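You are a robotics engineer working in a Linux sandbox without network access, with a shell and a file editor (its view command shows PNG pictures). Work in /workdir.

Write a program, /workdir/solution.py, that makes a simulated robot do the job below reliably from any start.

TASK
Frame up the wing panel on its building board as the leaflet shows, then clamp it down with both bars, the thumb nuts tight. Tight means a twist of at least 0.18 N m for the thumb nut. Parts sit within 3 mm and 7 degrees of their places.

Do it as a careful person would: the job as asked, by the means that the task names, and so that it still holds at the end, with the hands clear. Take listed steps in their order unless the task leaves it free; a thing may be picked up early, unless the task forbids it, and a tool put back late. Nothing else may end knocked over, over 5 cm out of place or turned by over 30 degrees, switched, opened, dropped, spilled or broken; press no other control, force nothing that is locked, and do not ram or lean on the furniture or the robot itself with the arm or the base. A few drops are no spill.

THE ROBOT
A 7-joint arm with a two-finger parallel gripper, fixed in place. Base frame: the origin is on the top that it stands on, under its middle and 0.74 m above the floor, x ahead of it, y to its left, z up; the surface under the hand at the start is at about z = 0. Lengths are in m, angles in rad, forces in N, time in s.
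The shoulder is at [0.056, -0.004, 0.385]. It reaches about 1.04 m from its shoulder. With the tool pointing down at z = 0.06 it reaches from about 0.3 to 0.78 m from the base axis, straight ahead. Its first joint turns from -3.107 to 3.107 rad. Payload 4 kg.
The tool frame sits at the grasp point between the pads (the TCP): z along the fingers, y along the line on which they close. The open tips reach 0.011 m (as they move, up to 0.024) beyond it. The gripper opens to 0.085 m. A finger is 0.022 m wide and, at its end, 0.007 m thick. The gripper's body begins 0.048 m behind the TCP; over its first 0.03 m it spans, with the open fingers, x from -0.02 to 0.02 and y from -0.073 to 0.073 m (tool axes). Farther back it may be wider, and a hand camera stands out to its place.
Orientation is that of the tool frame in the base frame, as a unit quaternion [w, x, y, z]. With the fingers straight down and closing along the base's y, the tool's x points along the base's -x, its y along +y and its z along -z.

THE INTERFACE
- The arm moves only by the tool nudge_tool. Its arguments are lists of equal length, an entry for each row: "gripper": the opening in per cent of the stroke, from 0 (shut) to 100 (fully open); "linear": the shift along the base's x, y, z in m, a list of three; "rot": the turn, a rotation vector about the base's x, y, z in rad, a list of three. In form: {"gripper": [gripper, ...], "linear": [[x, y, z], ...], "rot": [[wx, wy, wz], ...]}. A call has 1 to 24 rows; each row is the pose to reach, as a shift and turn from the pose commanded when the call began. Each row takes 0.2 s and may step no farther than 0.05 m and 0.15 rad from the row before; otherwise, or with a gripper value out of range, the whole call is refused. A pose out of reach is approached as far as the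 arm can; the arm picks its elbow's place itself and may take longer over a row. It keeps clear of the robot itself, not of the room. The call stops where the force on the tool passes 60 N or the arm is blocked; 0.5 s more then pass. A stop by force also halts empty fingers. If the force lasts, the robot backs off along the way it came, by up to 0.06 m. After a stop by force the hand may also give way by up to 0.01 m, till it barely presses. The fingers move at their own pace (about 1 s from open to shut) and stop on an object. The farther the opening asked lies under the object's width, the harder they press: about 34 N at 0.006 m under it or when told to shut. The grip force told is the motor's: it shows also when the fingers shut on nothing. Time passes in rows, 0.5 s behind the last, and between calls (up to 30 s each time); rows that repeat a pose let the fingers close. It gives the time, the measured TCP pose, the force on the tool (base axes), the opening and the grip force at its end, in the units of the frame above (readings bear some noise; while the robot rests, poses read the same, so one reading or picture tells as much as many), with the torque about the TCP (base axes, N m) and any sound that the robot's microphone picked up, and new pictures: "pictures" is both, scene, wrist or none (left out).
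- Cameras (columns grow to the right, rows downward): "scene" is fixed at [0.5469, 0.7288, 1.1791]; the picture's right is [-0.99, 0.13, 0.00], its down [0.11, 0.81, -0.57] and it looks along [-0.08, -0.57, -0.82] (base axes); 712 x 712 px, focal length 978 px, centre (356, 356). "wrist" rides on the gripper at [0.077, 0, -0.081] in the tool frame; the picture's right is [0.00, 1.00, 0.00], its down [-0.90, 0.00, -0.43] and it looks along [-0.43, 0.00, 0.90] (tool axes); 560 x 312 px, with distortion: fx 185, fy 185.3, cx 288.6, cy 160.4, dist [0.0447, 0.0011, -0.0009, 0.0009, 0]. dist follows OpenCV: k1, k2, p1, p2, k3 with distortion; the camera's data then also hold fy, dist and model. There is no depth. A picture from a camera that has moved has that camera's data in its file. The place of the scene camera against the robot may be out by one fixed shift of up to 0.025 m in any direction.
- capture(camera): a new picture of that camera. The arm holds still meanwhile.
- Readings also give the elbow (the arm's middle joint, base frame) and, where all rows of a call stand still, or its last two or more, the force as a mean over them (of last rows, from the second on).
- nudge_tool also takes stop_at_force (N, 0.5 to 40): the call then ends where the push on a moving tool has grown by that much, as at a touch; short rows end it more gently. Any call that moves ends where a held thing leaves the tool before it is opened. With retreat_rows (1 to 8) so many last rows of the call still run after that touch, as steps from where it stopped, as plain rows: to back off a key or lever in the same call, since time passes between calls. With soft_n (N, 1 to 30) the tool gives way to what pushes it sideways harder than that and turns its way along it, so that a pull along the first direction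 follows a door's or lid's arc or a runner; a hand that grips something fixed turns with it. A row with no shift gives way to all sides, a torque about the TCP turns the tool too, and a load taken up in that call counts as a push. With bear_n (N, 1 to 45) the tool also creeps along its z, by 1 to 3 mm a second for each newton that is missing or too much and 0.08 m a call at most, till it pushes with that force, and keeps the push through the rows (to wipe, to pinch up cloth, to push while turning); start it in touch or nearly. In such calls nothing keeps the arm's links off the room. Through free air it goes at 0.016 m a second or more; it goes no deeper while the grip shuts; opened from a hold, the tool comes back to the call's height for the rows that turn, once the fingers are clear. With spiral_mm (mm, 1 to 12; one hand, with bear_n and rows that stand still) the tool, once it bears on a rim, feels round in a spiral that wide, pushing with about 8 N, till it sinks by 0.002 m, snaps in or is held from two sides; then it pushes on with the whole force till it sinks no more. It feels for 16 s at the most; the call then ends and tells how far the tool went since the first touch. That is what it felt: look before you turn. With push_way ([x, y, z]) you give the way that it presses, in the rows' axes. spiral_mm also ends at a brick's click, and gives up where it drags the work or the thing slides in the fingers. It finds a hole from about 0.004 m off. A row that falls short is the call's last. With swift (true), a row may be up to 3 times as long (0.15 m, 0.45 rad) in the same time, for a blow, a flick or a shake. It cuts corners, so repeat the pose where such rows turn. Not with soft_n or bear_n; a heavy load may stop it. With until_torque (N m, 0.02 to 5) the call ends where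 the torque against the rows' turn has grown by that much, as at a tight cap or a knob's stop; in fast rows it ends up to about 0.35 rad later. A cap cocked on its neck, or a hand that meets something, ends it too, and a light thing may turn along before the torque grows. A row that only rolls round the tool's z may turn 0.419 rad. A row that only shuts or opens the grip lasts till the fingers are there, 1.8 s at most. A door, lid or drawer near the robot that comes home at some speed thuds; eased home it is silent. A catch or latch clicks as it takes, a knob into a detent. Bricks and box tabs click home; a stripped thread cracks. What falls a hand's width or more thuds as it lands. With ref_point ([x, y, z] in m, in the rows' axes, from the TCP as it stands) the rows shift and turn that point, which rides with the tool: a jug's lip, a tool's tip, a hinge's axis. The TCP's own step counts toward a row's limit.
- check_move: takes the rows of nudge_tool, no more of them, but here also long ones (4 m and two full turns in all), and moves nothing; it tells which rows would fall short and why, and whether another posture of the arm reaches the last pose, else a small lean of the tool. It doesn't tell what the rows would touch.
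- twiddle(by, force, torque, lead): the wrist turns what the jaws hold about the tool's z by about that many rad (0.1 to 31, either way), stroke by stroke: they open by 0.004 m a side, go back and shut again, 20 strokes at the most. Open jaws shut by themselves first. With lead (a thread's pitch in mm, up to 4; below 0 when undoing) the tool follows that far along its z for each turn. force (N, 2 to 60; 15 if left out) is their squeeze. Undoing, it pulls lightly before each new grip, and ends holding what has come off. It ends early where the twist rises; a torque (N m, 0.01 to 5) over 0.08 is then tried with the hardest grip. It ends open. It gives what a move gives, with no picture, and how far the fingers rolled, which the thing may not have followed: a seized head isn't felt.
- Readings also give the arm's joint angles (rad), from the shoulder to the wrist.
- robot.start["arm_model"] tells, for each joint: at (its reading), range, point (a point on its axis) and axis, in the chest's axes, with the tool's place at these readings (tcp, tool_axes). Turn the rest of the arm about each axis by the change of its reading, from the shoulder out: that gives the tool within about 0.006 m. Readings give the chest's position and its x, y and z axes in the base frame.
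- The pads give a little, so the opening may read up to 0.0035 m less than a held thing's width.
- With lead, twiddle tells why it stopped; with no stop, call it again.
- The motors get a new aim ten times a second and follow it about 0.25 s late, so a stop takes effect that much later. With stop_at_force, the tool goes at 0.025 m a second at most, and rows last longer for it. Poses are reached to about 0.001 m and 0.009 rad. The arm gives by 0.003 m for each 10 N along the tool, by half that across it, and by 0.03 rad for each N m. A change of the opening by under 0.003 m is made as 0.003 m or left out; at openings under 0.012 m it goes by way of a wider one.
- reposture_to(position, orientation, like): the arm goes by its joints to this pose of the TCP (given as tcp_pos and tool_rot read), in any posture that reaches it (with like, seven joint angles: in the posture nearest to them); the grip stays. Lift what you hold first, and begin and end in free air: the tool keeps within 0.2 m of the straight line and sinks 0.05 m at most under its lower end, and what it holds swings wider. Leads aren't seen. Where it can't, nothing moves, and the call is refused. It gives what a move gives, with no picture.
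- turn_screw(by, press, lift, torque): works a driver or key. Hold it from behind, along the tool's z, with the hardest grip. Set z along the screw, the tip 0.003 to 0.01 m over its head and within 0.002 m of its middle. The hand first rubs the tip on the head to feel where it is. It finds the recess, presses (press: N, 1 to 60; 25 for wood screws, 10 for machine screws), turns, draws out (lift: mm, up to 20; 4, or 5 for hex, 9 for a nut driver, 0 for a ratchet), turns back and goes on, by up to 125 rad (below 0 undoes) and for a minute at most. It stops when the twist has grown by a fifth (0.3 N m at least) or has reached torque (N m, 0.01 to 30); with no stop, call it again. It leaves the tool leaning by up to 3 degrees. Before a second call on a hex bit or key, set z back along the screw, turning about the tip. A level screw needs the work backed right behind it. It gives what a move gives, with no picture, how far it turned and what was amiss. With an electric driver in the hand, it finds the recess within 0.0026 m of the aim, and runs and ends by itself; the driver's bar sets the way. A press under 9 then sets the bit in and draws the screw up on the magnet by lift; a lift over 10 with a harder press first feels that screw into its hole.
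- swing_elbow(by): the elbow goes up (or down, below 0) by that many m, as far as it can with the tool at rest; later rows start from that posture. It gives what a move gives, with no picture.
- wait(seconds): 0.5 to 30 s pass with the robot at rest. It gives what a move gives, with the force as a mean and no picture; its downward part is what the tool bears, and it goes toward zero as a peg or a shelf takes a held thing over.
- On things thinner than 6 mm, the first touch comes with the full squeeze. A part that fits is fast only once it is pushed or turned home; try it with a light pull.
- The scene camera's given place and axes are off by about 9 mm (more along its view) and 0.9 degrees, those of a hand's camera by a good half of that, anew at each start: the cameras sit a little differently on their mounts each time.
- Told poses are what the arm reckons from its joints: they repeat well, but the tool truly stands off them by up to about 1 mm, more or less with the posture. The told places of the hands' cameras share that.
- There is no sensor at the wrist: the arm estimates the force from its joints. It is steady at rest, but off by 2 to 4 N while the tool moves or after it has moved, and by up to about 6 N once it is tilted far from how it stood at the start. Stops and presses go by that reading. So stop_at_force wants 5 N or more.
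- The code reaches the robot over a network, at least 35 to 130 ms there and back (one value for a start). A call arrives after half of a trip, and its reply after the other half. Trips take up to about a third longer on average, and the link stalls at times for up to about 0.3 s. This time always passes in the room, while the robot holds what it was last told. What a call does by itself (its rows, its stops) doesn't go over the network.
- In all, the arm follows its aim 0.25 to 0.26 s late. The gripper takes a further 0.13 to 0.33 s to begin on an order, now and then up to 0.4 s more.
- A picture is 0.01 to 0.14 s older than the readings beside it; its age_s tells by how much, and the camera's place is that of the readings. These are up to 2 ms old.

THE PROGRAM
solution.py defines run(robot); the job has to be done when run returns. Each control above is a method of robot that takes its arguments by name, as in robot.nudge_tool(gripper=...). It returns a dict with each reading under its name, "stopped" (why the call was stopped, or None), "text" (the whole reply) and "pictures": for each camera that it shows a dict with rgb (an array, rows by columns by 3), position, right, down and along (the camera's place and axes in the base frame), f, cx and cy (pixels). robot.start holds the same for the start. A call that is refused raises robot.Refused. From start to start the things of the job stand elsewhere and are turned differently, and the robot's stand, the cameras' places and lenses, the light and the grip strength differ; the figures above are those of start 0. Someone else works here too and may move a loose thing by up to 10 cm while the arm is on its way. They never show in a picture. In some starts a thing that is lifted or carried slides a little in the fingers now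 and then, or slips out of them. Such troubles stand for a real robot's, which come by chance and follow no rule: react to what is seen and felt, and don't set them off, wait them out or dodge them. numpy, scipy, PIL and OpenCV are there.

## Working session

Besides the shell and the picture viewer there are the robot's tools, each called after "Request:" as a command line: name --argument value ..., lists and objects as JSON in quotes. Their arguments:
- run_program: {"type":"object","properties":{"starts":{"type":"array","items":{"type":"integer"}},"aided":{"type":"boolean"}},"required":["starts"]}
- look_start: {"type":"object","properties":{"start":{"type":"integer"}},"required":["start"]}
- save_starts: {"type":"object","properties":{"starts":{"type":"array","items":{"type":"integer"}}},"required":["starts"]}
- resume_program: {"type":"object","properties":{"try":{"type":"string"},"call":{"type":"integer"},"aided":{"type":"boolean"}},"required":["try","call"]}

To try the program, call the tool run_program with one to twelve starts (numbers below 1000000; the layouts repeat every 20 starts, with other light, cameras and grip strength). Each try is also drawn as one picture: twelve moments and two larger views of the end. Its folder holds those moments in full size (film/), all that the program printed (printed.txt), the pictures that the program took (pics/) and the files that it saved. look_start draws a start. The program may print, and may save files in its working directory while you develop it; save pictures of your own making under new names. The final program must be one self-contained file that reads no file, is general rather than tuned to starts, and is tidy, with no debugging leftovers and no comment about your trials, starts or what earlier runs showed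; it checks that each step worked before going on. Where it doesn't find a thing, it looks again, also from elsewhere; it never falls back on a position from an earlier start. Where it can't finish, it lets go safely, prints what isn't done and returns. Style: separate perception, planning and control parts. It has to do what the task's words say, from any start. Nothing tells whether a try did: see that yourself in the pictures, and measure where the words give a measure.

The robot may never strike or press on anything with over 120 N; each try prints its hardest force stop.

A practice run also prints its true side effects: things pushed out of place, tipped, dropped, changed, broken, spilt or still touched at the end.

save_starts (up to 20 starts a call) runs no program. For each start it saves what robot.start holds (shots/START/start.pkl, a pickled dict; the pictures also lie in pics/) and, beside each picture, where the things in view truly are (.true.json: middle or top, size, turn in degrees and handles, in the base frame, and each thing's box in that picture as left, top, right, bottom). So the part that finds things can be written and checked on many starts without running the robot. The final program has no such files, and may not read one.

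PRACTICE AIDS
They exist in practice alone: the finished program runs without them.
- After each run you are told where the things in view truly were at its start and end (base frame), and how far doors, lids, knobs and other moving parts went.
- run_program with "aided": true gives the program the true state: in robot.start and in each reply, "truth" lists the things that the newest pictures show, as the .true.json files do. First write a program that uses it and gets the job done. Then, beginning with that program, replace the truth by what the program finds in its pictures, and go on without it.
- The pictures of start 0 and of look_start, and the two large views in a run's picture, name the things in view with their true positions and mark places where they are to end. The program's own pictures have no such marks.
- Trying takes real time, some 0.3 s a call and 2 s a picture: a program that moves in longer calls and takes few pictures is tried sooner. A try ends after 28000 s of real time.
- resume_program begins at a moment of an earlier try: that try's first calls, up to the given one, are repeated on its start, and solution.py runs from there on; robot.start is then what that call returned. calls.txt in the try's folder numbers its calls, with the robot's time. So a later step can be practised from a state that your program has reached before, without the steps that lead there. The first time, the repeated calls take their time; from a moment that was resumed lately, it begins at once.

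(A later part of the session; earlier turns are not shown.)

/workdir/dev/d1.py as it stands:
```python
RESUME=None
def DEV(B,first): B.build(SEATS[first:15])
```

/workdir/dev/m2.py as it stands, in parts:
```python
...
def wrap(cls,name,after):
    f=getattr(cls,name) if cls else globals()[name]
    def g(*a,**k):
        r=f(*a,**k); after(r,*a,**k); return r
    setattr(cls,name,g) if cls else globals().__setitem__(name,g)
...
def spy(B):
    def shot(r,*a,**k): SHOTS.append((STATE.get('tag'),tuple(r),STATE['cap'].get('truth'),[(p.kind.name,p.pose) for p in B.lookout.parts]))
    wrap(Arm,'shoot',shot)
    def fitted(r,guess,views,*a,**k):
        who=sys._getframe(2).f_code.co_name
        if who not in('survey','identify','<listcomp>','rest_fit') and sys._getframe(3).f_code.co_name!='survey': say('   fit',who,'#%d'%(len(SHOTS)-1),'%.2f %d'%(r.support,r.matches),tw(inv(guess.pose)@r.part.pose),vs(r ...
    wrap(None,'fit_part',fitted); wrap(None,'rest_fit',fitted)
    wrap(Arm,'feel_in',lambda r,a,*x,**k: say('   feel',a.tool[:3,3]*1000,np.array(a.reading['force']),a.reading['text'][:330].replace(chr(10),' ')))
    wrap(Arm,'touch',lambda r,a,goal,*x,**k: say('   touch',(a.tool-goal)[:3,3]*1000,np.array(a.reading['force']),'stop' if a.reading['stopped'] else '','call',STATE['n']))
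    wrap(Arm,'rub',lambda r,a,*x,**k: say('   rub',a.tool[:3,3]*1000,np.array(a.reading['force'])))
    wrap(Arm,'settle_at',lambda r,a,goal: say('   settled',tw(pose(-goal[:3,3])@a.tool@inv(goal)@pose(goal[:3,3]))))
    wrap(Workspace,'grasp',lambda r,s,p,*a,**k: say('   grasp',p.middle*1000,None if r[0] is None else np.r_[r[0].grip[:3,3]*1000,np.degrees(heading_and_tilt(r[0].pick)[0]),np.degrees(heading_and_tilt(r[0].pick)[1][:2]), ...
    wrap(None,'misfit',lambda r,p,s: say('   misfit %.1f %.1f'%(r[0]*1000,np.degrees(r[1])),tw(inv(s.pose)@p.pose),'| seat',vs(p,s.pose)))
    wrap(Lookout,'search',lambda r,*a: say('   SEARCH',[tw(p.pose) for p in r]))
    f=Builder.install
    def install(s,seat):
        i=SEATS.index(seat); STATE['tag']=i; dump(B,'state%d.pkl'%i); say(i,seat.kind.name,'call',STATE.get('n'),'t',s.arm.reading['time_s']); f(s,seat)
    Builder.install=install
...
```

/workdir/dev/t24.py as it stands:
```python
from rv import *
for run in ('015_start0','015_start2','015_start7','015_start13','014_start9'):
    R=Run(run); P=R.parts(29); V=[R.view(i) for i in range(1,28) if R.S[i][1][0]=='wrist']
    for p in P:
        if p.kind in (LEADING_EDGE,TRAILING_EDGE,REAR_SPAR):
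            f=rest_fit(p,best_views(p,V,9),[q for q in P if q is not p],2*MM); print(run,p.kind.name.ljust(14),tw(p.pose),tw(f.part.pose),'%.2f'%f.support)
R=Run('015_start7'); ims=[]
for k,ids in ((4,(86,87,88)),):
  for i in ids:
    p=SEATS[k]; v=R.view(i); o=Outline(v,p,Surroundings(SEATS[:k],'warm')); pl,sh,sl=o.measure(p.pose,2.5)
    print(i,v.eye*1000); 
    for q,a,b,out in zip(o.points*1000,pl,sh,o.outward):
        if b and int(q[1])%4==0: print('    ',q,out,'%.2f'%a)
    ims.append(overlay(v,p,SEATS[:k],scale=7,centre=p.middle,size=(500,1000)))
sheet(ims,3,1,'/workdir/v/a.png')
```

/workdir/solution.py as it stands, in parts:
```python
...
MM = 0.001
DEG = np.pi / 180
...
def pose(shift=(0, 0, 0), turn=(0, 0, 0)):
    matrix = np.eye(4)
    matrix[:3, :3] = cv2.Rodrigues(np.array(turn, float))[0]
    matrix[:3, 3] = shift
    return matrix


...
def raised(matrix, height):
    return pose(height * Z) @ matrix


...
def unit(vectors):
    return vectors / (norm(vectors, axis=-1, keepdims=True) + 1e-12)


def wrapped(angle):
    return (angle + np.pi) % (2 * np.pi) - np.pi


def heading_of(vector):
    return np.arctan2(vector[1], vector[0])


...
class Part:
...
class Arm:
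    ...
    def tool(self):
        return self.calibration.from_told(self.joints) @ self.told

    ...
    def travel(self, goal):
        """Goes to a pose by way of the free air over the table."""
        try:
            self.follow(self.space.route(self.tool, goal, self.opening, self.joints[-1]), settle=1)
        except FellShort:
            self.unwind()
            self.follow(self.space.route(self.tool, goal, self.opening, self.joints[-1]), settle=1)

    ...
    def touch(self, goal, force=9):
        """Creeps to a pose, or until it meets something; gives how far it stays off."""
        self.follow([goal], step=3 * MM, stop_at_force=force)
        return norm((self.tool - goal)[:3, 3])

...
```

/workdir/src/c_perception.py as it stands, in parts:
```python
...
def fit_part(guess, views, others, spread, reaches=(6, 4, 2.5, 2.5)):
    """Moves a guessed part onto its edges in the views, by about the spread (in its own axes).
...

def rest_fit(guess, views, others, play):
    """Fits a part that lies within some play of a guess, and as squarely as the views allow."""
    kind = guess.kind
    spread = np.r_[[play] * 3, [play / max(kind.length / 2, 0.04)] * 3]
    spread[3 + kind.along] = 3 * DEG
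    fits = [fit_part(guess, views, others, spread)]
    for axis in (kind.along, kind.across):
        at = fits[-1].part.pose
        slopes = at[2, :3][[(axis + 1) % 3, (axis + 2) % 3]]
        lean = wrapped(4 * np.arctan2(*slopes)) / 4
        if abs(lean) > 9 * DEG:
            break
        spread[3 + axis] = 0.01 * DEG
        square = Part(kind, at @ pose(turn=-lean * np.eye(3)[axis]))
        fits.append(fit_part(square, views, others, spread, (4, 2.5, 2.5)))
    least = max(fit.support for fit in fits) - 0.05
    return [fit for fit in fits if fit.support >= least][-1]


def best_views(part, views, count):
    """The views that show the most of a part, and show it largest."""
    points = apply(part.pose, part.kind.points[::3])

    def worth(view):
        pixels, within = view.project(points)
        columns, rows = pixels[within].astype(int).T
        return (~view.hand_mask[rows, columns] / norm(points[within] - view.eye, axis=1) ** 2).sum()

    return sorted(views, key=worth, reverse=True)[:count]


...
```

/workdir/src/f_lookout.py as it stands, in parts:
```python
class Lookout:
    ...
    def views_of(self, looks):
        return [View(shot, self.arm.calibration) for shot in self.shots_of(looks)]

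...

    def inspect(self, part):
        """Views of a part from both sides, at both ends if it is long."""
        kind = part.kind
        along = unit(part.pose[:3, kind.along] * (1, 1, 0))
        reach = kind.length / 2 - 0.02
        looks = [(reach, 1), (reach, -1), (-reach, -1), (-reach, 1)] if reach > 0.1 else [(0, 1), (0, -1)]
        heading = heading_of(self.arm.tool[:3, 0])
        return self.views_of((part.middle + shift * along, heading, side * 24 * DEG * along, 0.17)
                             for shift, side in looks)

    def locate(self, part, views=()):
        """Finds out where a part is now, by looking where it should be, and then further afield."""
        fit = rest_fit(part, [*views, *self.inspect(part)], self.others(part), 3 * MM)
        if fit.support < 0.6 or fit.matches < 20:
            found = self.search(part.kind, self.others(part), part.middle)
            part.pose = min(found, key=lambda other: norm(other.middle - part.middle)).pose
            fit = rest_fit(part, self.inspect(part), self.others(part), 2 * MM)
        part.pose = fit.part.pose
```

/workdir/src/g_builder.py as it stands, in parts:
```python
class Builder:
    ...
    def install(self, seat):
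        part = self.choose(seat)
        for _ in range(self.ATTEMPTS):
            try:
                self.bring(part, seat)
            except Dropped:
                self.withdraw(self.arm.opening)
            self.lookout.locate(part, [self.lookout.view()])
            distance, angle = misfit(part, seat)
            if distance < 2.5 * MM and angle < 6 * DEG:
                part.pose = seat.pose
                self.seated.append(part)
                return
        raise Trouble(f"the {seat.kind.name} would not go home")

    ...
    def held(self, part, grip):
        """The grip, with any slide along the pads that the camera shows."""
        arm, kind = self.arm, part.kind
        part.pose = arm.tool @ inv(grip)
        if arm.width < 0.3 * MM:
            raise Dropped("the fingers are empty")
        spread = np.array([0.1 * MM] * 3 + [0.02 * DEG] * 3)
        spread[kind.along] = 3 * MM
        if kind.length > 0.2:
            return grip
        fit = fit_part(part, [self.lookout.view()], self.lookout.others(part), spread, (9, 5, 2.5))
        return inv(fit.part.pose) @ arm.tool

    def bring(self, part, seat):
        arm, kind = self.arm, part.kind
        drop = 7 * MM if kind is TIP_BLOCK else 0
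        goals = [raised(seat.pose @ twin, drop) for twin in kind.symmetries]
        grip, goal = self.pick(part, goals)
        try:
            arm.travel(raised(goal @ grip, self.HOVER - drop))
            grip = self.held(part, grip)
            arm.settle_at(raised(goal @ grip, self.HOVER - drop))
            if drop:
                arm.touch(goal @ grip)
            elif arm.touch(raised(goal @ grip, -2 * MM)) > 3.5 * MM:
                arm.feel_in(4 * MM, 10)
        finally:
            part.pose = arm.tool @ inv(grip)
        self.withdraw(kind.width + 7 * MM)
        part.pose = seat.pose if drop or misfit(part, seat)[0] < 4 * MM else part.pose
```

View /workdir/v/a.png

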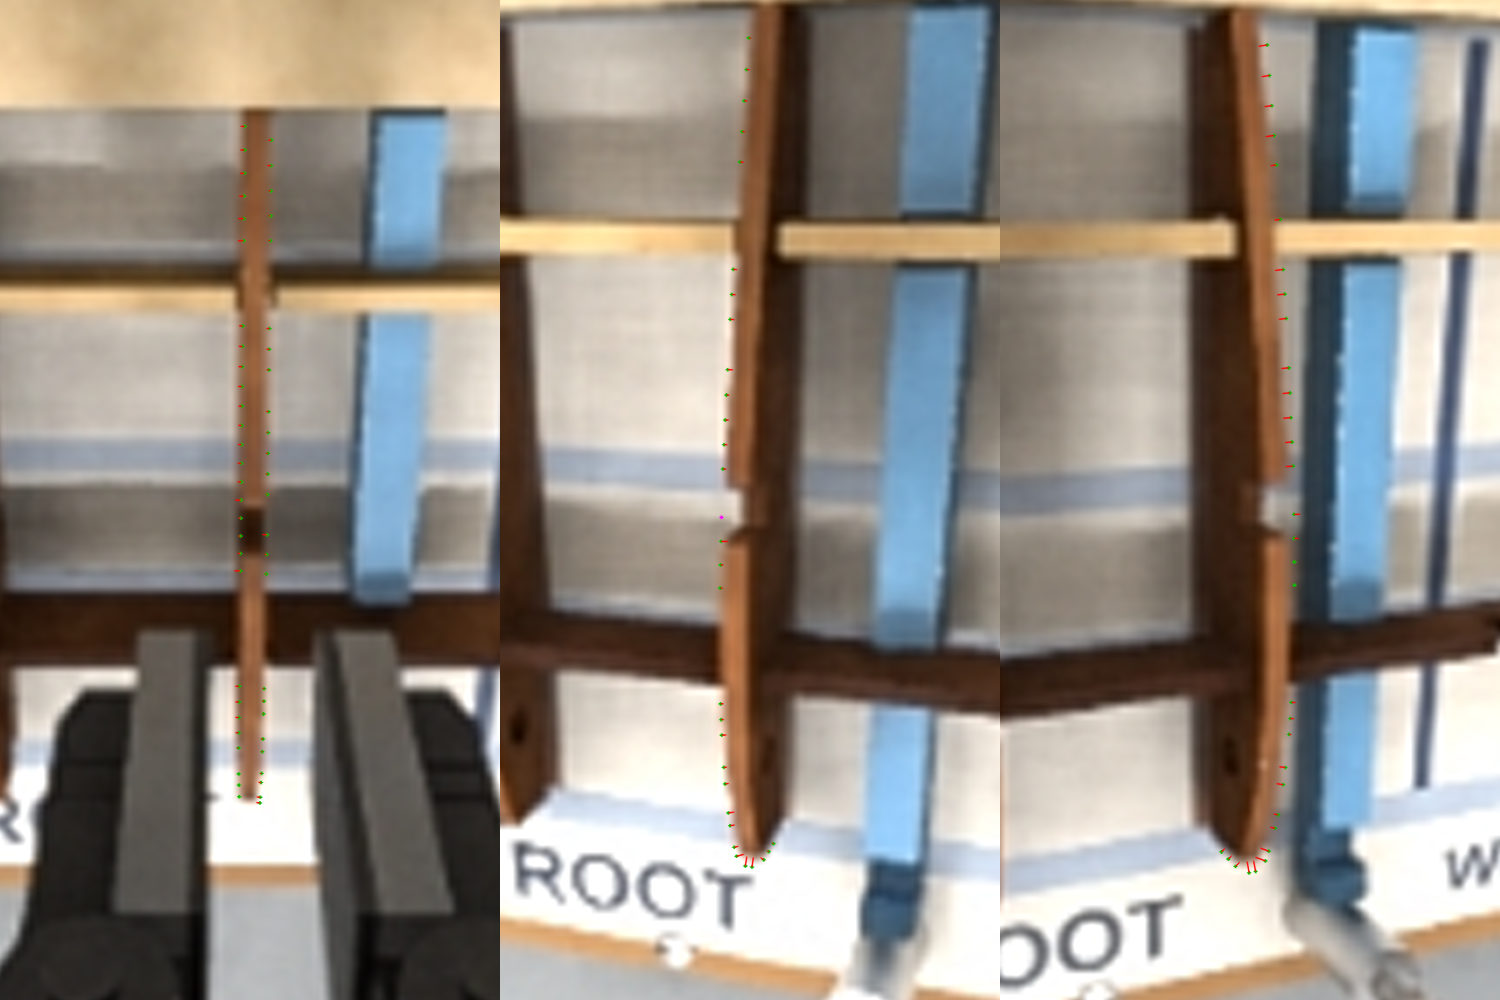

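```bash
cd /workdir; python - <<'EOF'
p='src/c_perception.py'; s=open(p).read()
a=s.index('def rest_fit'); b=s.index('def best_views')
s=s[:a]+'''def rest_fit(guess, views, others, play):
    """Fits a part that lies within some play of a guess, and as squarely as the views allow."""
    kind, at = guess.kind, guess.pose
    spread = np.r_[[play] * 3, [play / max(kind.length / 2, 0.04)] * 3]
    spread[3 + kind.along] = 3 * DEG
    fits = [fit_part(guess, views, others, spread)]
    for axis in (kind.along, kind.across):
        lean = wrapped(4 * np.arctan2(at[2, (axis + 1) % 3], at[2, (axis + 2) % 3])) / 4
        if abs(lean) > 15 * DEG or abs(at[2, axis]) > 0.9:
            break
        at = at @ pose(turn=-lean * np.eye(3)[axis])
        spread[3 + axis] = 0.01 * DEG
        fits.append(fit_part(Part(kind, at), views, others, spread))
    return max(zip(fits, (0, 0.12, 0.17)), key=lambda pair: pair[0].support + pair[1])[0]


'''+s[b:]
open(p,'w').write(s)
p='src/f_lookout.py'; s=open(p).read()
a=s.index('    def inspect(self, part):'); b=s.index('    def locate(')
s=s[:a]+'''    def inspect(self, part):
        """Views of a part from both sides, at both ends if it is long."""
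        kind = part.kind
        along = unit(part.pose[:3, kind.along] * (1, 1, 0))
        along *= np.sign(along @ self.arm.tool[:3, 0]) or 1
        reach = kind.length / 2 - 0.02
        looks = [(reach, 1), (reach, -1), (-reach, -1), (-reach, 1)] if reach > 0.1 else [(0, 1), (0, -1)]
        return self.views_of((part.middle + shift * along + side * 0.09 * np.cross(Z, along),
                              heading_of(along), 0 * Z, 0.17) for shift, side in looks)

'''+s[b:]
open(p,'w').write(s)
p='src/g_builder.py'; s=open(p).read()
s=s.replace("if distance < 2.5 * MM and angle < 6 * DEG:","if distance < 3 * MM and angle < 7 * DEG:")
s=s.replace("arm.touch(raised(goal @ grip, -2 * MM)) > 3.5 * MM","arm.touch(raised(goal @ grip, -3.5 * MM)) > 5.5 * MM")
s=s.replace('''            arm.travel(raised(goal @ grip, self.HOVER - drop))
            grip = self.held(part, grip)
''','''            if kind.length < 0.2:
                aside = 10 * MM * goal[:3, kind.across] * np.sign(-goal[:3, 3] @ goal[:3, kind.across])
                arm.travel(pose(aside + 45 * MM * Z) @ goal @ grip)
                grip = self.held(part, grip)
            else:
                arm.travel(raised(goal @ grip, self.HOVER - drop))
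''')
s=s.replace('''        if kind.length > 0.2:
            return grip
''','')
open(p,'w').write(s)
p='dev/m2.py'; s=open(p).read()
s=s.replace("    wrap(Lookout,'search'","""    def chk(r,s,*a):
        cap=STATE.get('cap',{})
    wrap(Lookout,'search'""")
open(p,'w').write(s)
EOF
dev/mk.sh d1.py && cd dev && python t24.py | head -15 && grep -c '0.09 \* np.cross' ../solution.py
```

```text
015_start0 rear spar      [ -4.22 194.35  16.92   3.57  -0.39   0.11] [ -4.05 194.69  17.74  -0.     0.     0.05] 0.87
015_start0 trailing edge  [-20.32 247.16  15.2    3.19  -0.08  -0.  ] [-20.24 247.16  15.46  -0.    -0.    -0.02] 0.99
015_start0 leading edge   [-20.34 150.06  18.    -2.04   0.01   0.02] [-20.28 150.41  17.54   0.     0.    -0.  ] 0.98
015_start2 rear spar      [  2.45 194.08  16.11   4.14   0.08   0.14] [  2.55 194.9   18.04   0.     0.     0.2 ] 0.84
015_start2 trailing edge  [-20.42 247.09  15.28   6.66  -0.06  -0.01] [-20.23 247.12  15.4    0.    -0.    -0.02] 0.96
015_start2 leading edge   [-19.92 151.63  16.06  -5.9    0.02  -0.01] [-20.01 151.62  16.03  -0.     0.    -0.01] 0.95
015_start7 rear spar      [ -4.08 194.44  18.39   2.48   0.04   0.04] [ -3.92 194.63  17.49   0.     0.     0.08] 0.83
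015_start7 trailing edge  [-20.47 246.89  14.86   5.46  -0.09  -0.05] [-20.16 246.95  15.07   0.    -0.    -0.03] 0.94
015_start7 leading edge   [-19.98 151.47  15.8   -5.91   0.     0.02] [-20.3  150.11  17.65   0.    -0.     0.04] 0.96
015_start13 rear spar      [ -4.22 194.7   18.46   0.75   0.02   0.03] [ -4.09 194.65  17.76  -0.     0.     0.05] 0.87
015_start13 trailing edge  [-20.1  247.18  14.92   3.91  -0.02  -0.03] [-20.25 247.17  15.21   0.    -0.    -0.01] 0.98
015_start13 leading edge   [-20.32 149.99  18.09  -1.32  -0.03   0.04] [-20.12 150.35  17.49   0.     0.     0.03] 0.98
014_start9 rear spar      [ -4.1  194.16  17.55   4.34  -0.27   0.12] [ -3.71 194.46  18.2   -0.     0.     0.05] 0.85
014_start9 trailing edge  [-20.09 247.09  15.37   6.04  -0.01   0.01] [-20.11 247.14  15.54   0.     0.    -0.  ] 0.96
014_start9 leading edge   [-20.32 149.92  18.38  -2.94   0.07   0.  ] [-20.13 150.15  17.97  -0.     0.    -0.01] 0.94
1
```

Request:
run_program --starts '[0,2,7,13]' --aided true

```text
start 0: the program ran to its end; ended at 263 s after 148 calls; force stops 0; side effects: none; picture: runs/016_start0/film.png
truly, at the start (base frame, m): leading edge strip middle [0.496, -0.086, 0.017], turned -135.0 degrees; main spar middle [0.501, -0.114, 0.02], turned -135.0 degrees; rear spar middle [0.517, -0.129, 0.018], turned -135.0 degrees; top stringer middle [0.544, -0.134, 0.016], turned -135.0 degrees; trailing edge strip middle [0.565, -0.155, 0.016], turned -135.0 degrees; root rib middle [0.627, 0.214, 0.018], turned -135.0 degrees; root rib middle [0.589, 0.176, 0.018], turned -135.0 degrees; wing rib middle [0.646, 0.233, 0.018], turned -135.0 degrees; wing rib middle [0.608, 0.195, 0.018], turned -135.0 degrees; wing rib middle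 [0.57, 0.157, 0.018], turned -135.0 degrees; wing rib middle [0.225, -0.188, 0.018], turned -135.0 degrees; wing rib middle [0.206, -0.207, 0.018], turned -135.0 degrees; wing rib middle [0.187, -0.226, 0.018], turned -135.0 degrees; wing rib middle [0.168, -0.246, 0.018], turned -135.0 degrees; wing rib middle [0.149, -0.265, 0.018], turned -135.0 degrees; wing tip block middle [0.311, -0.3, 0.017], turned -135.0 degrees
truly, at the end (base frame, m): leading edge strip middle [0.496, -0.086, 0.017], turned -135.0 degrees; main spar middle [0.364, 0.023, 0.026], turned -135.0 degrees; rear spar middle [0.399, -0.012, 0.024], turned -135.0 degrees; top stringer middle [0.544, -0.133, 0.016], turned -135.0 degrees; trailing edge strip middle [0.566, -0.154, 0.016], turned -135.0 degrees; root rib middle [0.627, 0.214, 0.018], turned -135.0 degrees; root rib middle [0.589, 0.176, 0.018], turned -135.0 degrees; wing rib middle [0.646, 0.233, 0.018], turned -135.0 degrees; wing rib middle [0.608, 0.195, 0.018], turned -135.0 degrees; wing rib middle [0.57, 0.157, 0.018], turned -135.0 degrees; wing rib middle [0.225, -0.188, 0.018], turned -135.0 degrees; wing rib middle [0.206, -0.207, 0.018], turned -135.0 degrees; wing rib middle [0.187, -0.226, 0.018], turned -135.0 degrees; wing rib middle [0.168, -0.246, 0.018], turned -135.0 degrees; wing rib middle [0.149, -0.265, 0.018], turned -135.0 degrees; wing tip block middle [0.311, -0.3, 0.017], turned -135.0 degrees
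FAILED at 2 Trouble('the trailing edge cannot be taken from where it lies')

start 2: the program ran to its end; ended at 364 s after 208 calls; force stops 0; side effects: none; picture: runs/016_start2/film.png
truly, at the start (base frame, m): leading edge strip middle [0.567, -0.016, 0.017], turned -135.0 degrees; main spar middle [0.572, -0.043, 0.02], turned -135.0 degrees; rear spar middle [0.583, -0.064, 0.018], turned -135.0 degrees; top stringer middle [0.614, -0.063, 0.016], turned -135.0 degrees; trailing edge strip middle [0.636, -0.084, 0.016], turned -135.0 degrees; root rib middle [0.698, 0.285, 0.018], turned -135.0 degrees; root rib middle [0.66, 0.247, 0.018], turned -135.0 degrees; wing rib middle [0.717, 0.304, 0.018], turned -135.0 degrees; wing rib middle [0.679, 0.266, 0.018], turned -135.0 degrees; wing rib middle [0.641, 0.228, 0.018], turned -135.0 degrees; wing rib middle [0.296, -0.118, 0.018], turned -135.0 degrees; wing rib middle [0.277, -0.137, 0.018], turned -135.0 degrees; wing rib middle [0.258, -0.156, 0.018], turned -135.0 degrees; wing rib middle [0.238, -0.175, 0.018], turned -135.0 degrees; wing rib middle [0.219, -0.194, 0.018], turned -135.0 degrees; wing tip block middle [0.388, -0.224, 0.017], turned -139.0 degrees
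truly, at the end (base frame, m): leading edge strip middle [0.567, -0.016, 0.017], turned -135.0 degrees; main spar middle [0.435, 0.095, 0.026], turned -135.0 degrees; rear spar middle [0.47, 0.058, 0.024], turned -135.0 degrees; top stringer middle [0.614, -0.063, 0.016], turned -135.0 degrees; trailing edge strip middle [0.505, 0.046, 0.022], turned -135.0 degrees; root rib middle [0.698, 0.285, 0.018], turned -135.0 degrees; root rib middle [0.66, 0.247, 0.018], turned -135.0 degrees; wing rib middle [0.717, 0.304, 0.018], turned -135.0 degrees; wing rib middle [0.679, 0.266, 0.018], turned -135.0 degrees; wing rib middle [0.641, 0.228, 0.018], turned -135.0 degrees; wing rib middle [0.296, -0.118, 0.018], turned -135.0 degrees; wing rib middle [0.277, -0.137, 0.018], turned -135.0 degrees; wing rib middle [0.258, -0.156, 0.018], turned -135.0 degrees; wing rib middle [0.238, -0.175, 0.018], turned -135.0 degrees; wing rib middle [0.219, -0.194, 0.018], turned -135.0 degrees; wing tip block middle [0.388, -0.224, 0.017], turned -139.0 degrees
FAILED at 2 FellShort('the arm fell short of its aim')

start 7: the program ran to its end; ended at 572 s after 399 calls; force stops 0; side effects: none; picture: runs/016_start7/film.png
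truly, at the start (base frame, m): leading edge strip middle [0.412, 0.19, 0.017], turned -90.0 degrees; main spar middle [0.435, 0.174, 0.02], turned -90.0 degrees; rear spar middle [0.457, 0.174, 0.018], turned -90.0 degrees; top stringer middle [0.479, 0.19, 0.016], turned -90.0 degrees; trailing edge strip middle [0.509, 0.19, 0.016], turned -90.0 degrees; root rib middle [0.292, 0.495, 0.018], turned -90.0 degrees; root rib middle [0.292, 0.441, 0.018], turned -90.0 degrees; wing rib middle [0.292, 0.522, 0.018], turned -90.0 degrees; wing rib middle [0.292, 0.468, 0.018], turned -90.0 degrees; wing rib middle [0.292, 0.414, 0.018], turned -90.0 degrees; wing rib middle [0.292, -0.074, 0.018], turned -90.0 degrees; wing rib middle [0.292, -0.101, 0.018], turned -90.0 degrees; wing rib middle [0.292, -0.128, 0.018], turned -90.0 degrees; wing rib middle [0.292, -0.155, 0.018], turned -90.0 degrees; wing rib middle [0.292, -0.182, 0.018], turned -90.0 degrees; wing tip block middle [0.431, -0.083, 0.017], turned -87.0 degrees
truly, at the end (base frame, m): leading edge strip middle [0.208, 0.19, 0.023], turned -90.0 degrees; main spar middle [0.241, 0.174, 0.026], turned -90.0 degrees; rear spar middle [0.291, 0.174, 0.024], turned -90.0 degrees; top stringer middle [0.262, 0.19, 0.033], turned -90.0 degrees; trailing edge strip middle [0.325, 0.19, 0.022], turned -90.0 degrees; root rib middle [0.263, 0.319, 0.028], turned -90.0 degrees; root rib middle [0.263, 0.357, 0.028], turned -90.0 degrees; wing rib middle [0.262, 0.015, 0.028], turned -90.0 degrees; wing rib middle [0.263, 0.243, 0.028], turned -90.0 degrees; wing rib middle [0.263, 0.281, 0.028], turned -90.0 degrees; wing rib middle [0.262, 0.205, 0.028], turned -90.0 degrees; wing rib middle [0.262,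 0.167, 0.028], turned -90.0 degrees; wing rib middle [0.262, 0.129, 0.028], turned -90.0 degrees; wing rib middle [0.262, 0.091, 0.028], turned -90.0 degrees; wing rib middle [0.262, 0.053, 0.028], turned -90.0 degrees; wing tip block middle [0.431, -0.083, 0.017], turned -87.0 degrees

start 13: the program ran to its end; ended at 542 s after 357 calls; force stops 0; side effects: none; picture: runs/016_start13/film.png
truly, at the start (base frame, m): leading edge strip middle [0.426, -0.157, 0.017], turned -135.0 degrees; main spar middle [0.431, -0.184, 0.02], turned -135.0 degrees; rear spar middle [0.446, -0.2, 0.018], turned -135.0 degrees; top stringer middle [0.473, -0.204, 0.016], turned -135.0 degrees; trailing edge strip middle [0.494, -0.225, 0.016], turned -135.0 degrees; root rib middle [0.557, 0.143, 0.018], turned -135.0 degrees; root rib middle [0.518, 0.105, 0.018], turned -135.0 degrees; wing rib middle [0.576, 0.163, 0.018], turned -135.0 degrees; wing rib middle [0.538, 0.124, 0.018], turned -135.0 degrees; wing rib middle [0.499, 0.086, 0.018], turned -135.0 degrees; wing rib middle [0.154, -0.259, 0.018], turned -135.0 degrees; wing rib middle [0.135, -0.278, 0.018], turned -135.0 degrees; wing rib middle [0.116, -0.297, 0.018], turned -135.0 degrees; wing rib middle [0.097, -0.316, 0.018], turned -135.0 degrees; wing rib middle [0.078, -0.335, 0.018], turned -135.0 degrees; wing tip block middle [0.24, -0.371, 0.017], turned -135.0 degrees
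truly, at the end (base frame, m): leading edge strip middle [0.281, -0.013, 0.023], turned -135.0 degrees; main spar middle [0.294, -0.047, 0.026], turned -135.0 degrees; rear spar middle [0.329, -0.083, 0.024], turned -135.0 degrees; top stringer middle [0.319, -0.052, 0.033], turned -135.0 degrees; trailing edge strip middle [0.363, -0.095, 0.022], turned -135.0 degrees; root rib middle [0.411, 0.041, 0.028], turned -135.0 degrees; root rib middle [0.438, 0.068, 0.028], turned -135.0 degrees; wing rib middle [0.197, -0.175, 0.028], turned -135.0 degrees; wing rib middle [0.358, -0.013, 0.028], turned -135.0 degrees; wing rib middle [0.385, 0.014, 0.028], turned -135.0 degrees; wing rib middle [0.331, -0.04, 0.028], turned -135.0 degrees; wing rib middle [0.304, -0.067, 0.028], turned -135.0 degrees; wing rib middle [0.277, -0.094, 0.028], turned -135.0 degrees; wing rib middle [0.25, -0.121, 0.028], turned -135.0 degrees; wing rib middle [0.224, -0.148, 0.028], turned -135.0 degrees; wing tip block middle [0.24, -0.371, 0.017], turned -135.0 degrees
```

```bash
cd /workdir; for s in 0 2; do sed -n '/^2 trail/,$p' runs/016_start$s/log.txt | grep -v -e '~~' | cut -c1-170 | head -42; echo; done; grep -h -e misfit -e '!' -e feel runs/016_start7/log.txt runs/016_start13/log.txt | cut -c1-230
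```

```text
2 trailing edge call 113 t 188.3
   grasp [-20.2 247.1 15.5] [0.0 -0.0 20.4 -180.0 6.0 0.0 26.0]
   fit pick #41 1.00 64 [-0.3 0.1 -0.0 0.0 0.0 -0.0] true-est [-0.0725  0.5643  0.5043] yaw 0.0 tilt 0.0
   settled [-0.2 0.1 -0.5 -0.1 0.1 0.0]
   touch [-0.2 -0.2 -0.4] [-0.6 -1.4 -1.9]  call 117
   fit locate #46 0.97 193 [-0.1 0.3 0.1 -0.0 -0.0 0.1] true-est [-0.6657  0.9546  0.4047] yaw -0.0 tilt 0.0
   misfit 185.5 0.0 [-0.6 185.3 -5.9 0.0 0.0 0.0] | seat true-est [ -1.2706 186.2533  -5.5   ] yaw 0.0 tilt 0.0
   grasp [-20.6 247.5 15.6] [0.0 -0.0 22.4 -180.0 6.0 0.0 26.0]
   fit pick #47 1.00 66 [-0.1 0.1 0.0 0.0 0.0 -0.1] true-est [-0.5387  0.8278  0.399 ] yaw 0.0 tilt 0.0
   settled [0.0 -0.4 0.6 -0.3 -0.0 0.0]
   touch [-0.1 0.1 0.1] [0.4 1.3 -1.1]  call 135
   ! nudge_tool stopped in row 2: the held thing left the tool; the commanded pose is now the measured one 
   fit locate #52 0.97 165 [-0.5 -0.8 0.0 -0.0 -0.0 0.2] true-est [-0.7186  0.8797  0.3601] yaw -0.1 tilt 0.0
   misfit 185.1 0.1 [-1.3 184.7 -5.9 0.0 -0.0 0.1] | seat true-est [ -1.9777 185.5462  -5.5   ] yaw 0.0 tilt 0.0
   grasp [-21.3 246.9 15.6] None
Traceback (most recent call last):
  File "solution.py", line 1478, in run
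    DEV(B,first)
  File "solution.py", line 1485, in DEV
    def DEV(B,first): B.build(SEATS[first:15])
  File "solution.py", line 1312, in build
    self.install(seat)
  File "solution.py", line 1457, in install
    i=SEATS.index(seat); STATE['tag']=i; dump(B,'state%d.pkl'%i); say(i,seat.kind.name,'call',STATE.get('n'),'t',s.arm.reading['time_s']); f(s,seat)
                                                                                                                                           ~^^^^^^^^
  File "solution.py", line 1327, in install
    self.bring(part, seat)
  File "solution.py", line 1386, in bring
    grip, goal = self.pick(part, goals)
  File "solution.py", line 1350, in pick
    raise Trouble(f"the {kind.name} cannot be taken from where it lies")
<run_path>.Trouble: the trailing edge cannot be taken from where it lies


2 trailing edge call 109 t 187.1
   grasp [-20.2 247.1 15.5] [0.0 -0.0 20.4 -180.0 3.0 -0.0 26.0]
   fit pick #41 1.00 67 [-0.0 0.2 0.0 0.0 -0.0 -0.0] true-est [-0.3685  0.5159  0.5034] yaw 0.0 tilt 0.0
   settled [0.1 -0.2 0.3 0.1 0.2 0.1]
   touch [0.1 -0.2 0.2] [-0.3 -0.7 0.6]  call 113
   ! nudge_tool stopped in row 2: the held thing left the tool; the commanded pose is now the measured one 
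   fit locate #46 0.97 212 [-0.7 0.5 0.1 -0.0 0.0 -0.0] true-est [0.346  0.0445 0.4254] yaw 0.0 tilt 0.0
   misfit 185.7 0.0 [-0.9 185.5 -5.9 0.0 -0.0 -0.0] | seat true-est [ -0.5635 185.5462  -5.5   ] yaw 0.0 tilt 0.0
   grasp [-20.9 247.7 15.6] [0.0 -0.0 22.4 180.0 3.0 -0.0 26.0]
   fit pick #47 0.99 70 [-0.2 0.0 0.0 0.0 0.0 -0.0] true-est [0.5467 0.0132 0.4097] yaw 0.1 tilt 0.0
   settled [-0.4 -0.2 0.2 -0.1 0.1 -0.1]
   touch [0.1 -0.2 -0.0] [-1.9 -1.5 -0.1]  call 131
   ! nudge_tool stopped in row 2: the held thing left the tool; the commanded pose is now the measured one 
   fit locate #52 0.99 212 [-0.2 -0.5 -0.2 -0.0 -0.0 0.2] true-est [-0.625   0.5144  0.6269] yaw -0.1 tilt 0.0
   misfit 185.6 0.1 [-1.4 185.0 -6.1 0.0 0.0 0.1] | seat true-est [ -1.9777 185.5462  -5.5   ] yaw 0.0 tilt 0.0
   grasp [-21.4 247.2 15.4] [0.0 -0.0 22.4 -179.9 3.0 0.0 26.0]
   fit pick #53 0.99 71 [-0.3 0.0 0.0 0.0 0.0 -0.0] true-est [-0.3526  0.4921  0.6098] yaw -0.1 tilt 0.0
   settled [-0.4 -0.3 0.4 -0.1 -0.2 0.1]
   touch [0.2 -0.7 -0.3] [-2.0 -0.7 0.2]  call 149
   ! nudge_tool stopped in row 2: the held thing left the tool; the commanded pose is now the measured one 
   fit locate #58 0.98 210 [-0.1 0.3 0.4 -0.0 -0.0 -0.1] true-est [-0.2184  0.1478  0.2059] yaw -0.0 tilt 0.0
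   misfit 185.5 0.0 [-1.8 185.4 -5.7 0.0 -0.0 0.0] | seat true-est [ -1.9777 185.5462  -5.5   ] yaw 0.0 tilt 0.0
   grasp [-21.8 247.6 15.8] [0.0 -0.0 22.4 -180.0 3.0 0.0 26.0]
   fit pick #59 1.00 72 [-0.3 -0.2 0.0 0.0 0.0 -0.1] true-est [0.1156 0.3681 0.1959] yaw 0.0 tilt 0.0
   settled [0.1 -0.5 -0.2 -0.1 0.1 -0.1]
   touch [-0.2 -0.1 0.2] [-0.5 -0.4 -1.7]  call 165
   ! nudge_tool stopped in row 2: the held thing left the tool; the commanded pose is now the measured one 
   fit locate #64 0.97 210 [0.1 0.2 -0.1 -0.0 -0.0 0.1] true-est [0.0289 0.1899 0.2649] yaw -0.0 tilt 0.0
   misfit 185.5 0.0 [-2.0 185.4 -5.8 0.0 0.0 0.0] | seat true-est [ -1.9777 185.5462  -5.5   ] yaw 0.0 tilt 0.0
   grasp [-22.0 247.6 15.7] [0.0 -0.0 22.4 -180.0 3.0 0.0 26.0]
   fit pick #65 0.99 71 [-0.1 0.1 0.0 0.0 0.0 0.0] true-est [0.1    0.0985 0.2421] yaw -0.0 tilt 0.0
   settled [-0.3 -0.4 -0.5 0.2 -0.0 -0.0]
   touch [-0.1 -0.4 -0.8] [-0.1 -0.4 -0.6]  call 181
   ! nudge_tool stopped in row 2: the held thing left the tool; the commanded pose is now the measured one 
   fit locate #70 0.96 206 [-0.9 -1.0 0.4 -0.0 -0.0 0.0] true-est [ 0.2955  0.3446 -0.1091] yaw -0.0 tilt 0.0
   misfit 184.7 0.0 [-3.0 184.5 -5.4 0.0 -0.0 0.0] | seat true-est [ -2.6848 184.8391  -5.5   ] yaw 0.0 tilt 0.0
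   grasp [-23.0 246.7 16.1] [0.0 -0.0 18.4 -180.0 3.0 0.0 26.0]
   fit pick #71 1.00 65 [0.0 0.1 0.0 0.0 -0.0 -0.0] true-est [ 0.2955  0.279  -0.1246] yaw -0.0 tilt 0.0
   settled [-0.0 -0.5 -0.3 0.2 -0.1 -0.0]
   touch [-0.2 -0.2 -0.1] [0.0 -1.4 -1.2]  call 199
   settled [-0.8 0.1 0.2 -0.0 0.1 -0.2]
   touch [-0.3 0.2 5.8] [-0.3 -1.6 -0.6] stop call 205

   misfit 0.9 0.2 [0.5 -0.3 -0.2 -0.1 0.0 0.1] | seat true-est [ -0.3 194.5  -6. ] yaw -0.0 tilt 0.0
   misfit 0.9 0.2 [0.2 -0.2 -0.4 0.0 -0.0 0.2] | seat true-est [-0.3  0.5 -0. ] yaw -0.0 tilt 0.0
   misfit 0.8 0.3 [-0.3 0.0 0.2 0.2 0.0 -0.2] | seat true-est [ -0.3 166.5  -5.5] yaw -0.0 tilt 0.0
   misfit 0.8 0.1 [-0.3 0.3 -0.3 -0.0 -0.0 0.1] | seat true-est [-0.3  0.5  0.5] yaw -0.0 tilt 0.0
   misfit 185.9 0.1 [-0.8 185.6 -5.9 0.0 0.0 -0.1] | seat true-est [ -0.3 186.3  -5.5] yaw -0.0 tilt 0.0
   ! nudge_tool stopped in row 2: the held thing left the tool; the commanded pose is now the measured one 
   misfit 184.6 0.2 [-1.1 184.5 -5.4 0.0 -0.2 -0.0] | seat true-est [ -1.3 185.3  -5.5] yaw -0.0 tilt 0.0
   ! nudge_tool stopped in row 2: it sank and bears again, or is held from two sides; the commanded pose is now the measured one 
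   feel [-22.1 62.3 41.1] [0.9 1.0 2.3] time_s: 266.2 tcp_pos: [0.3243, 0.1914, 0.0419] tool_rot: [-0.002, 0.712, 0.702, -0.005] force: [0.9, 1.0, 2.3] mean force: [2.42, 1.47, 9.1] torque: [-0.25, 0.19, -0.04] width: 0.0216 grasp
   misfit 3.3 0.9 [-1.7 -0.1 1.1 -0.5 -0.2 -0.7] | seat true-est [ -1.3 185.3  -5.5] yaw -0.0 tilt 0.0
   misfit 0.5 0.1 [-0.2 0.1 -0.0 0.0 -0.0 -0.1] | seat true-est [-0.3  0.3  0.5] yaw -0.0 tilt 0.0
   misfit 3.8 0.2 [0.3 0.0 -3.7 0.1 0.1 0.0] | seat true-est [10.7  0.5 45.5] yaw -0.0 tilt 0.0
   misfit 2.0 0.2 [-1.0 1.2 1.1 -0.0 0.0 -0.2] | seat true-est [-0.3  0.5  0.5] yaw -0.0 tilt 0.0
   misfit 1.2 0.3 [-0.9 0.1 -0.8 0.1 0.3 0.0] | seat true-est [-38.3   0.5   0.5] yaw -0.0 tilt 0.0
   misfit 1.0 0.1 [-0.7 0.4 -0.4 -0.0 0.0 -0.1] | seat true-est [-0.3  0.5  0.5] yaw -0.0 tilt 0.0
   misfit 0.6 0.3 [-0.5 0.1 -0.2 0.1 0.3 0.0] | seat true-est [ 9.7  1.5 45.5] yaw -0.0 tilt 0.0
   misfit 1.1 0.1 [-0.4 1.0 -0.1 -0.0 0.0 -0.1] | seat true-est [-0.3  0.5  0.5] yaw -0.0 tilt 0.0
   misfit 0.9 0.3 [-0.8 -0.2 0.1 -0.3 0.0 0.0] | seat true-est [-38.3   0.5   0.5] yaw -0.0 tilt 0.0
   misfit 0.9 0.1 [-0.3 0.8 0.1 -0.0 0.0 -0.1] | seat true-est [-0.3  0.5  0.5] yaw -0.0 tilt 0.0
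   misfit 0.7 0.3 [0.3 0.2 0.4 -0.1 0.2 -0.2] | seat true-est [-38.3   0.5   0.5] yaw -0.0 tilt 0.0
   misfit 1.2 0.2 [0.2 1.1 -0.1 -0.0 0.0 -0.2] | seat true-est [0.7 0.5 0.5] yaw -0.0 tilt 0.0
   misfit 0.5 0.2 [-0.1 0.3 0.4 0.1 0.1 -0.1] | seat true-est [-37.3   0.5   0.5] yaw -0.0 tilt 0.0
   misfit 0.9 0.3 [0.3 0.7 -0.0 -0.0 0.0 -0.3] | seat true-est [-0.3  0.5  0.5] yaw -0.0 tilt 0.0
   misfit 0.8 0.4 [-0.3 0.7 0.1 0.3 0.2 -0.1] | seat true-est [-38.3   0.5   0.5] yaw -0.0 tilt 0.0
   misfit 0.8 0.2 [0.3 0.3 -0.6 -0.0 -0.0 -0.2] | seat true-est [-0.3  0.5  0.5] yaw -0.0 tilt 0.0
   misfit 0.5 0.2 [-0.2 0.4 0.3 0.1 0.1 -0.1] | seat true-est [-38.3   0.5   0.5] yaw -0.0 tilt 0.0
   misfit 0.7 0.3 [0.1 0.5 -0.4 -0.0 -0.0 -0.3] | seat true-est [-0.3  0.5  0.5] yaw -0.0 tilt 0.0
   misfit 1.7 0.3 [0.7 0.2 -1.2 -0.3 -0.1 -0.2] | seat true-est [-38.3   0.5   0.5] yaw -0.0 tilt 0.0
   misfit 1.4 0.5 [0.5 0.7 -0.8 -0.0 0.0 -0.5] | seat true-est [-0.3  0.5  0.5] yaw -0.0 tilt 0.0
   misfit 3.1 0.3 [-0.5 0.2 -3.1 -0.0 -0.3 -0.1] | seat true-est [-38.3   0.5   0.5] yaw -0.0 tilt 0.0
   misfit 1.4 0.2 [0.0 0.2 -1.4 0.0 -0.0 -0.2] | seat true-est [-0.3 -0.5 -1.5] yaw -1.0 tilt 1.0
   misfit 1.1 0.2 [0.9 -0.1 -0.0 -0.1 0.1 0.1] | seat true-est [ -0.3  204.5   -6.25] yaw -0.0 tilt 0.0
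   misfit 1.8 0.1 [0.1 0.9 -1.4 -0.0 -0.0 -0.1] | seat true-est [-0.3   0.5  -0.25] yaw -0.0 tilt 0.0
   misfit 1.7 0.2 [-1.0 0.3 0.5 -0.0 -0.2 0.1] | seat true-est [ -0.3 217.5 -16.5] yaw -0.0 tilt 0.0
   misfit 1.1 0.0 [-0.5 0.2 0.9 -0.0 -0.0 -0.0] | seat true-est [-0.3  0.5  0.5] yaw -0.0 tilt 0.0
   misfit 1.2 0.3 [0.4 0.3 -0.2 0.0 -0.2 0.2] | seat true-est [ -0.3 194.5  -6. ] yaw 0.0 tilt 0.0
   misfit 0.4 0.1 [0.1 0.1 -0.3 0.0 0.0 0.1] | seat true-est [-0.3     0.7527 -0.    ] yaw 0.0 tilt 0.0
   misfit 1.1 0.2 [-0.6 -0.2 0.3 0.1 0.1 0.1] | seat true-est [  0.4071 166.4203  -5.5   ] yaw 0.0 tilt 0.0
   misfit 0.6 0.1 [-0.3 -0.3 -0.2 -0.0 0.0 0.1] | seat true-est [-0.3     0.2502  0.5   ] yaw 0.0 tilt 0.0
   feel [-18.9 62.2 37.7] [-2.8 -0.9 4.2] time_s: 213.7 tcp_pos: [0.3624, -0.0959, 0.038] tool_rot: [0.01, 0.926, 0.378, -0.013] force: [-2.8, -0.9, 4.2] mean force: [-0.62, 0.32, 8.42] torque: [0.13, -0.21, 0.44] width: 0.0216 gr
   misfit 7.8 1.9 [2.0 0.1 -1.8 0.5 -1.8 -0.5] | seat true-est [  0.1437 184.8391  -5.5   ] yaw 0.0 tilt 0.0
   misfit 0.8 0.1 [0.6 0.1 0.3 -0.0 0.0 -0.1] | seat true-est [0.8508 0.2842 0.5   ] yaw 0.0 tilt 0.0
   misfit 3.8 0.2 [0.0 -0.2 -3.6 -0.1 0.1 0.0] | seat true-est [10.1659  0.9659 45.5   ] yaw 0.0 tilt 0.0
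   misfit 1.2 0.4 [0.3 0.3 -1.0 -0.0 -0.0 -0.4] | seat true-est [ 0.2665  0.9659 -0.5   ] yaw -1.0 tilt 1.0
   misfit 1.6 0.2 [-0.9 0.0 -1.3 -0.1 0.2 0.0] | seat true-est [-37.7335   0.9659  -0.5   ] yaw -1.0 tilt 1.0
   misfit 1.1 0.2 [0.4 0.7 -0.6 -0.0 -0.0 0.2] | seat true-est [0.4502 0.9659 0.5   ] yaw 0.0 tilt 0.0
   misfit 0.7 0.2 [-0.4 -0.0 -0.4 -0.1 0.1 0.0] | seat true-est [10.5335  0.9659 45.5   ] yaw 0.0 tilt 0.0
   misfit 0.8 0.0 [-0.3 0.6 -0.2 -0.0 0.0 0.0] | seat true-est [0.634  0.9659 0.5   ] yaw 0.0 tilt 0.0
   misfit 0.7 0.2 [0.4 -0.4 0.3 -0.1 -0.0 -0.1] | seat true-est [-37.366    0.9659   0.5   ] yaw 0.0 tilt 0.0
   misfit 0.8 0.1 [0.5 0.1 -0.6 -0.0 0.0 -0.1] | seat true-est [0.8177 0.9659 0.5   ] yaw 0.0 tilt 0.0
   misfit 0.4 0.4 [-0.1 0.0 -0.1 -0.1 0.3 -0.2] | seat true-est [-37.1823   0.9659   0.5   ] yaw 0.0 tilt 0.0
   misfit 0.9 0.2 [-0.3 0.7 -0.3 -0.0 0.0 -0.2] | seat true-est [-0.4127  0.9659  0.5   ] yaw 0.0 tilt 0.0
   ! nudge_tool stopped in row 2: it sank and bears again, or is held from two sides; the commanded pose is now the measured one 
   feel [3.5 4.5 48.1] [-1.0 2.2 -0.2] time_s: 370.5 tcp_pos: [0.3058, -0.0708, 0.0484] tool_rot: [-0.008, 0.925, -0.379, -0.009] force: [-1.0, 2.2, -0.2] mean force: [-0.77, 0.8, 7.63] torque: [-0.07, -0.28, -0.08] width: 0.0032 
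   misfit 1.8 1.5 [0.4 1.0 0.0 -1.3 0.5 0.5] | seat true-est [-38.4127   0.9659   0.5   ] yaw 0.0 tilt 0.0
   misfit 1.5 0.3 [0.7 1.0 -0.6 -0.0 -0.0 0.3] | seat true-est [0.4782 1.6731 0.5   ] yaw 0.0 tilt 0.0
   misfit 0.3 0.3 [0.0 -0.1 0.2 0.0 -0.2 0.2] | seat true-est [-37.5218   1.6731   0.5   ] yaw 0.0 tilt 0.0
   misfit 0.4 0.0 [0.1 0.3 -0.1 -0.0 0.0 0.0] | seat true-est [0.6619 0.2588 0.5   ] yaw 0.0 tilt 0.0
   misfit 0.4 0.4 [0.1 0.1 0.1 -0.2 -0.2 0.2] | seat true-est [-37.3381   0.2588   0.5   ] yaw 0.0 tilt 0.0
   misfit 1.0 0.1 [0.3 0.8 -0.4 -0.0 -0.0 0.1] | seat true-est [0.8457 0.2588 0.5   ] yaw 0.0 tilt 0.0
   misfit 1.5 0.3 [0.6 0.3 -1.1 0.3 0.1 -0.1] | seat true-est [-37.1543   0.2588   0.5   ] yaw 0.0 tilt 0.0
   misfit 1.0 0.1 [0.5 0.8 -0.1 -0.0 0.0 -0.1] | seat true-est [1.0295 0.2588 0.5   ] yaw 0.0 tilt 0.0
   misfit 3.3 0.4 [-0.4 0.1 -3.1 0.2 -0.3 0.1] | seat true-est [-36.9705   0.2588   0.5   ] yaw 0.0 tilt 0.0
   misfit 1.2 0.2 [-0.1 1.0 -0.6 -0.0 -0.0 -0.2] | seat true-est [0.5061 0.9659 0.5   ] yaw 0.0 tilt 0.0
   misfit 0.6 0.1 [-0.1 0.4 0.4 0.1 0.0 0.1] | seat true-est [  0.1437 204.8726  -6.25  ] yaw 0.0 tilt 0.0
   misfit 0.7 0.0 [-0.2 0.5 0.4 0.0 0.0 -0.0] | seat true-est [ 0.8508  0.5187 -0.25  ] yaw 0.0 tilt 0.0
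   misfit 1.1 0.3 [-0.7 0.5 0.3 -0.3 0.0 0.1] | seat true-est [  0.1437 217.3406 -16.5   ] yaw 0.0 tilt 0.0
   misfit 1.3 0.2 [0.8 -0.0 0.8 0.0 0.0 0.2] | seat true-est [1.5579 0.9659 0.5   ] yaw 0.0 tilt 0.0
```

```bash
cd /workdir; tail -22 runs/016_start2/log.txt | cut -c1-200 | grep -v '~~'; for s in 0 2 7 13; do ls -l --time-style=+%T runs/016_start$s/ | awk '{print $6,$7}' | grep -e state -e film.png -e solution| sort | tr '\n' ' '; echo; done; ls -l --time-style=+%T runs/016_start7/pics | awk '{print $6,$7}' | sed -n '2,8p;100,110p;200,204p'; nproc; uptime
```

```text
  File "solution.py", line 1485, in DEV
    def DEV(B,first): B.build(SEATS[first:15])
  File "solution.py", line 1312, in build
    self.install(seat)
  File "solution.py", line 1457, in install
    i=SEATS.index(seat); STATE['tag']=i; dump(B,'state%d.pkl'%i); say(i,seat.kind.name,'call',STATE.get('n'),'t',s.arm.reading['time_s']); f(s,seat)
                                                                                                                                           ~^^^^^^^^
  File "solution.py", line 1327, in install
    self.bring(part, seat)
  File "solution.py", line 1401, in bring
    self.withdraw(kind.width + 7 * MM)
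  File "solution.py", line 1342, in withdraw
    self.arm.follow([raised(tool, max(self.arm.space.TRAVEL_HEIGHT - tool[2, 3], 0))], step=0.02)
  File "solution.py", line 1096, in follow
    raise FellShort("the arm fell short of its aim")
<run_path>.FellShort: the arm fell short of its aim

00:00:00 film.png 16:12:18 solution.py 16:15:26 state0.pkl 16:16:32 state1.pkl 16:17:23 state2.pkl 16:20:52 stateend.pkl 
00:00:00 film.png 16:12:17 solution.py 16:15:27 state0.pkl 16:16:34 state1.pkl 16:17:24 state2.pkl 16:21:53 stateend.pkl 
00:00:00 film.png 16:12:17 solution.py 16:15:25 state0.pkl 16:16:26 state1.pkl 16:17:24 state2.pkl 16:19:59 state3.pkl 16:20:31 state4.pkl 16:21:05 state5.pkl 16:21:32 state6.pkl 16:22:13 state7.pkl 16:22:59 state8.pkl 16:23:46 state9.pkl 16:24:41 state10.pkl 16:25:31 state11.pkl 16:26:17 state12.pkl 16:27:17 state13.pkl 16:28:08 state14.pkl 16:29:05 stateend.pkl 
00:00:00 film.png 16:12:18 solution.py 16:15:16 state0.pkl 16:16:11 state1.pkl 16:17:03 state2.pkl 16:18:24 state3.pkl 16:19:06 state4.pkl 16:19:48 state5.pkl 16:20:25 state6.pkl 16:20:58 state7.pkl 16:21:36 state8.pkl 16:23:09 state9.pkl 16:24:01 state10.pkl 16:24:48 state11.pkl 16:25:35 state12.pkl 16:26:41 state13.pkl 16:27:32 state14.pkl 16:28:27 stateend.pkl 
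00:00:00 000_scene.json
00:00:00 000_scene.png
00:00:00 000_wrist.json
00:00:00 000_wrist.png
00:00:00 001_scene.json
00:00:00 001_scene.png
00:00:00 005_wrist.json
00:00:00 156_wrist.json
00:00:00 156_wrist.png
00:00:00 166_wrist.json
00:00:00 166_wrist.png
00:00:00 168_wrist.json
00:00:00 168_wrist.png
00:00:00 170_wrist.json
00:00:00 170_wrist.png
00:00:00 172_wrist.json
00:00:00 172_wrist.png
00:00:00 175_wrist.json
00:00:00 351_wrist.json
00:00:00 351_wrist.png
00:00:00 353_wrist.json
00:00:00 353_wrist.png
00:00:00 355_wrist.json
2
 16:31:27 up  2:53,  0 users,  load average: 0.01, 0.08, 0.19
```

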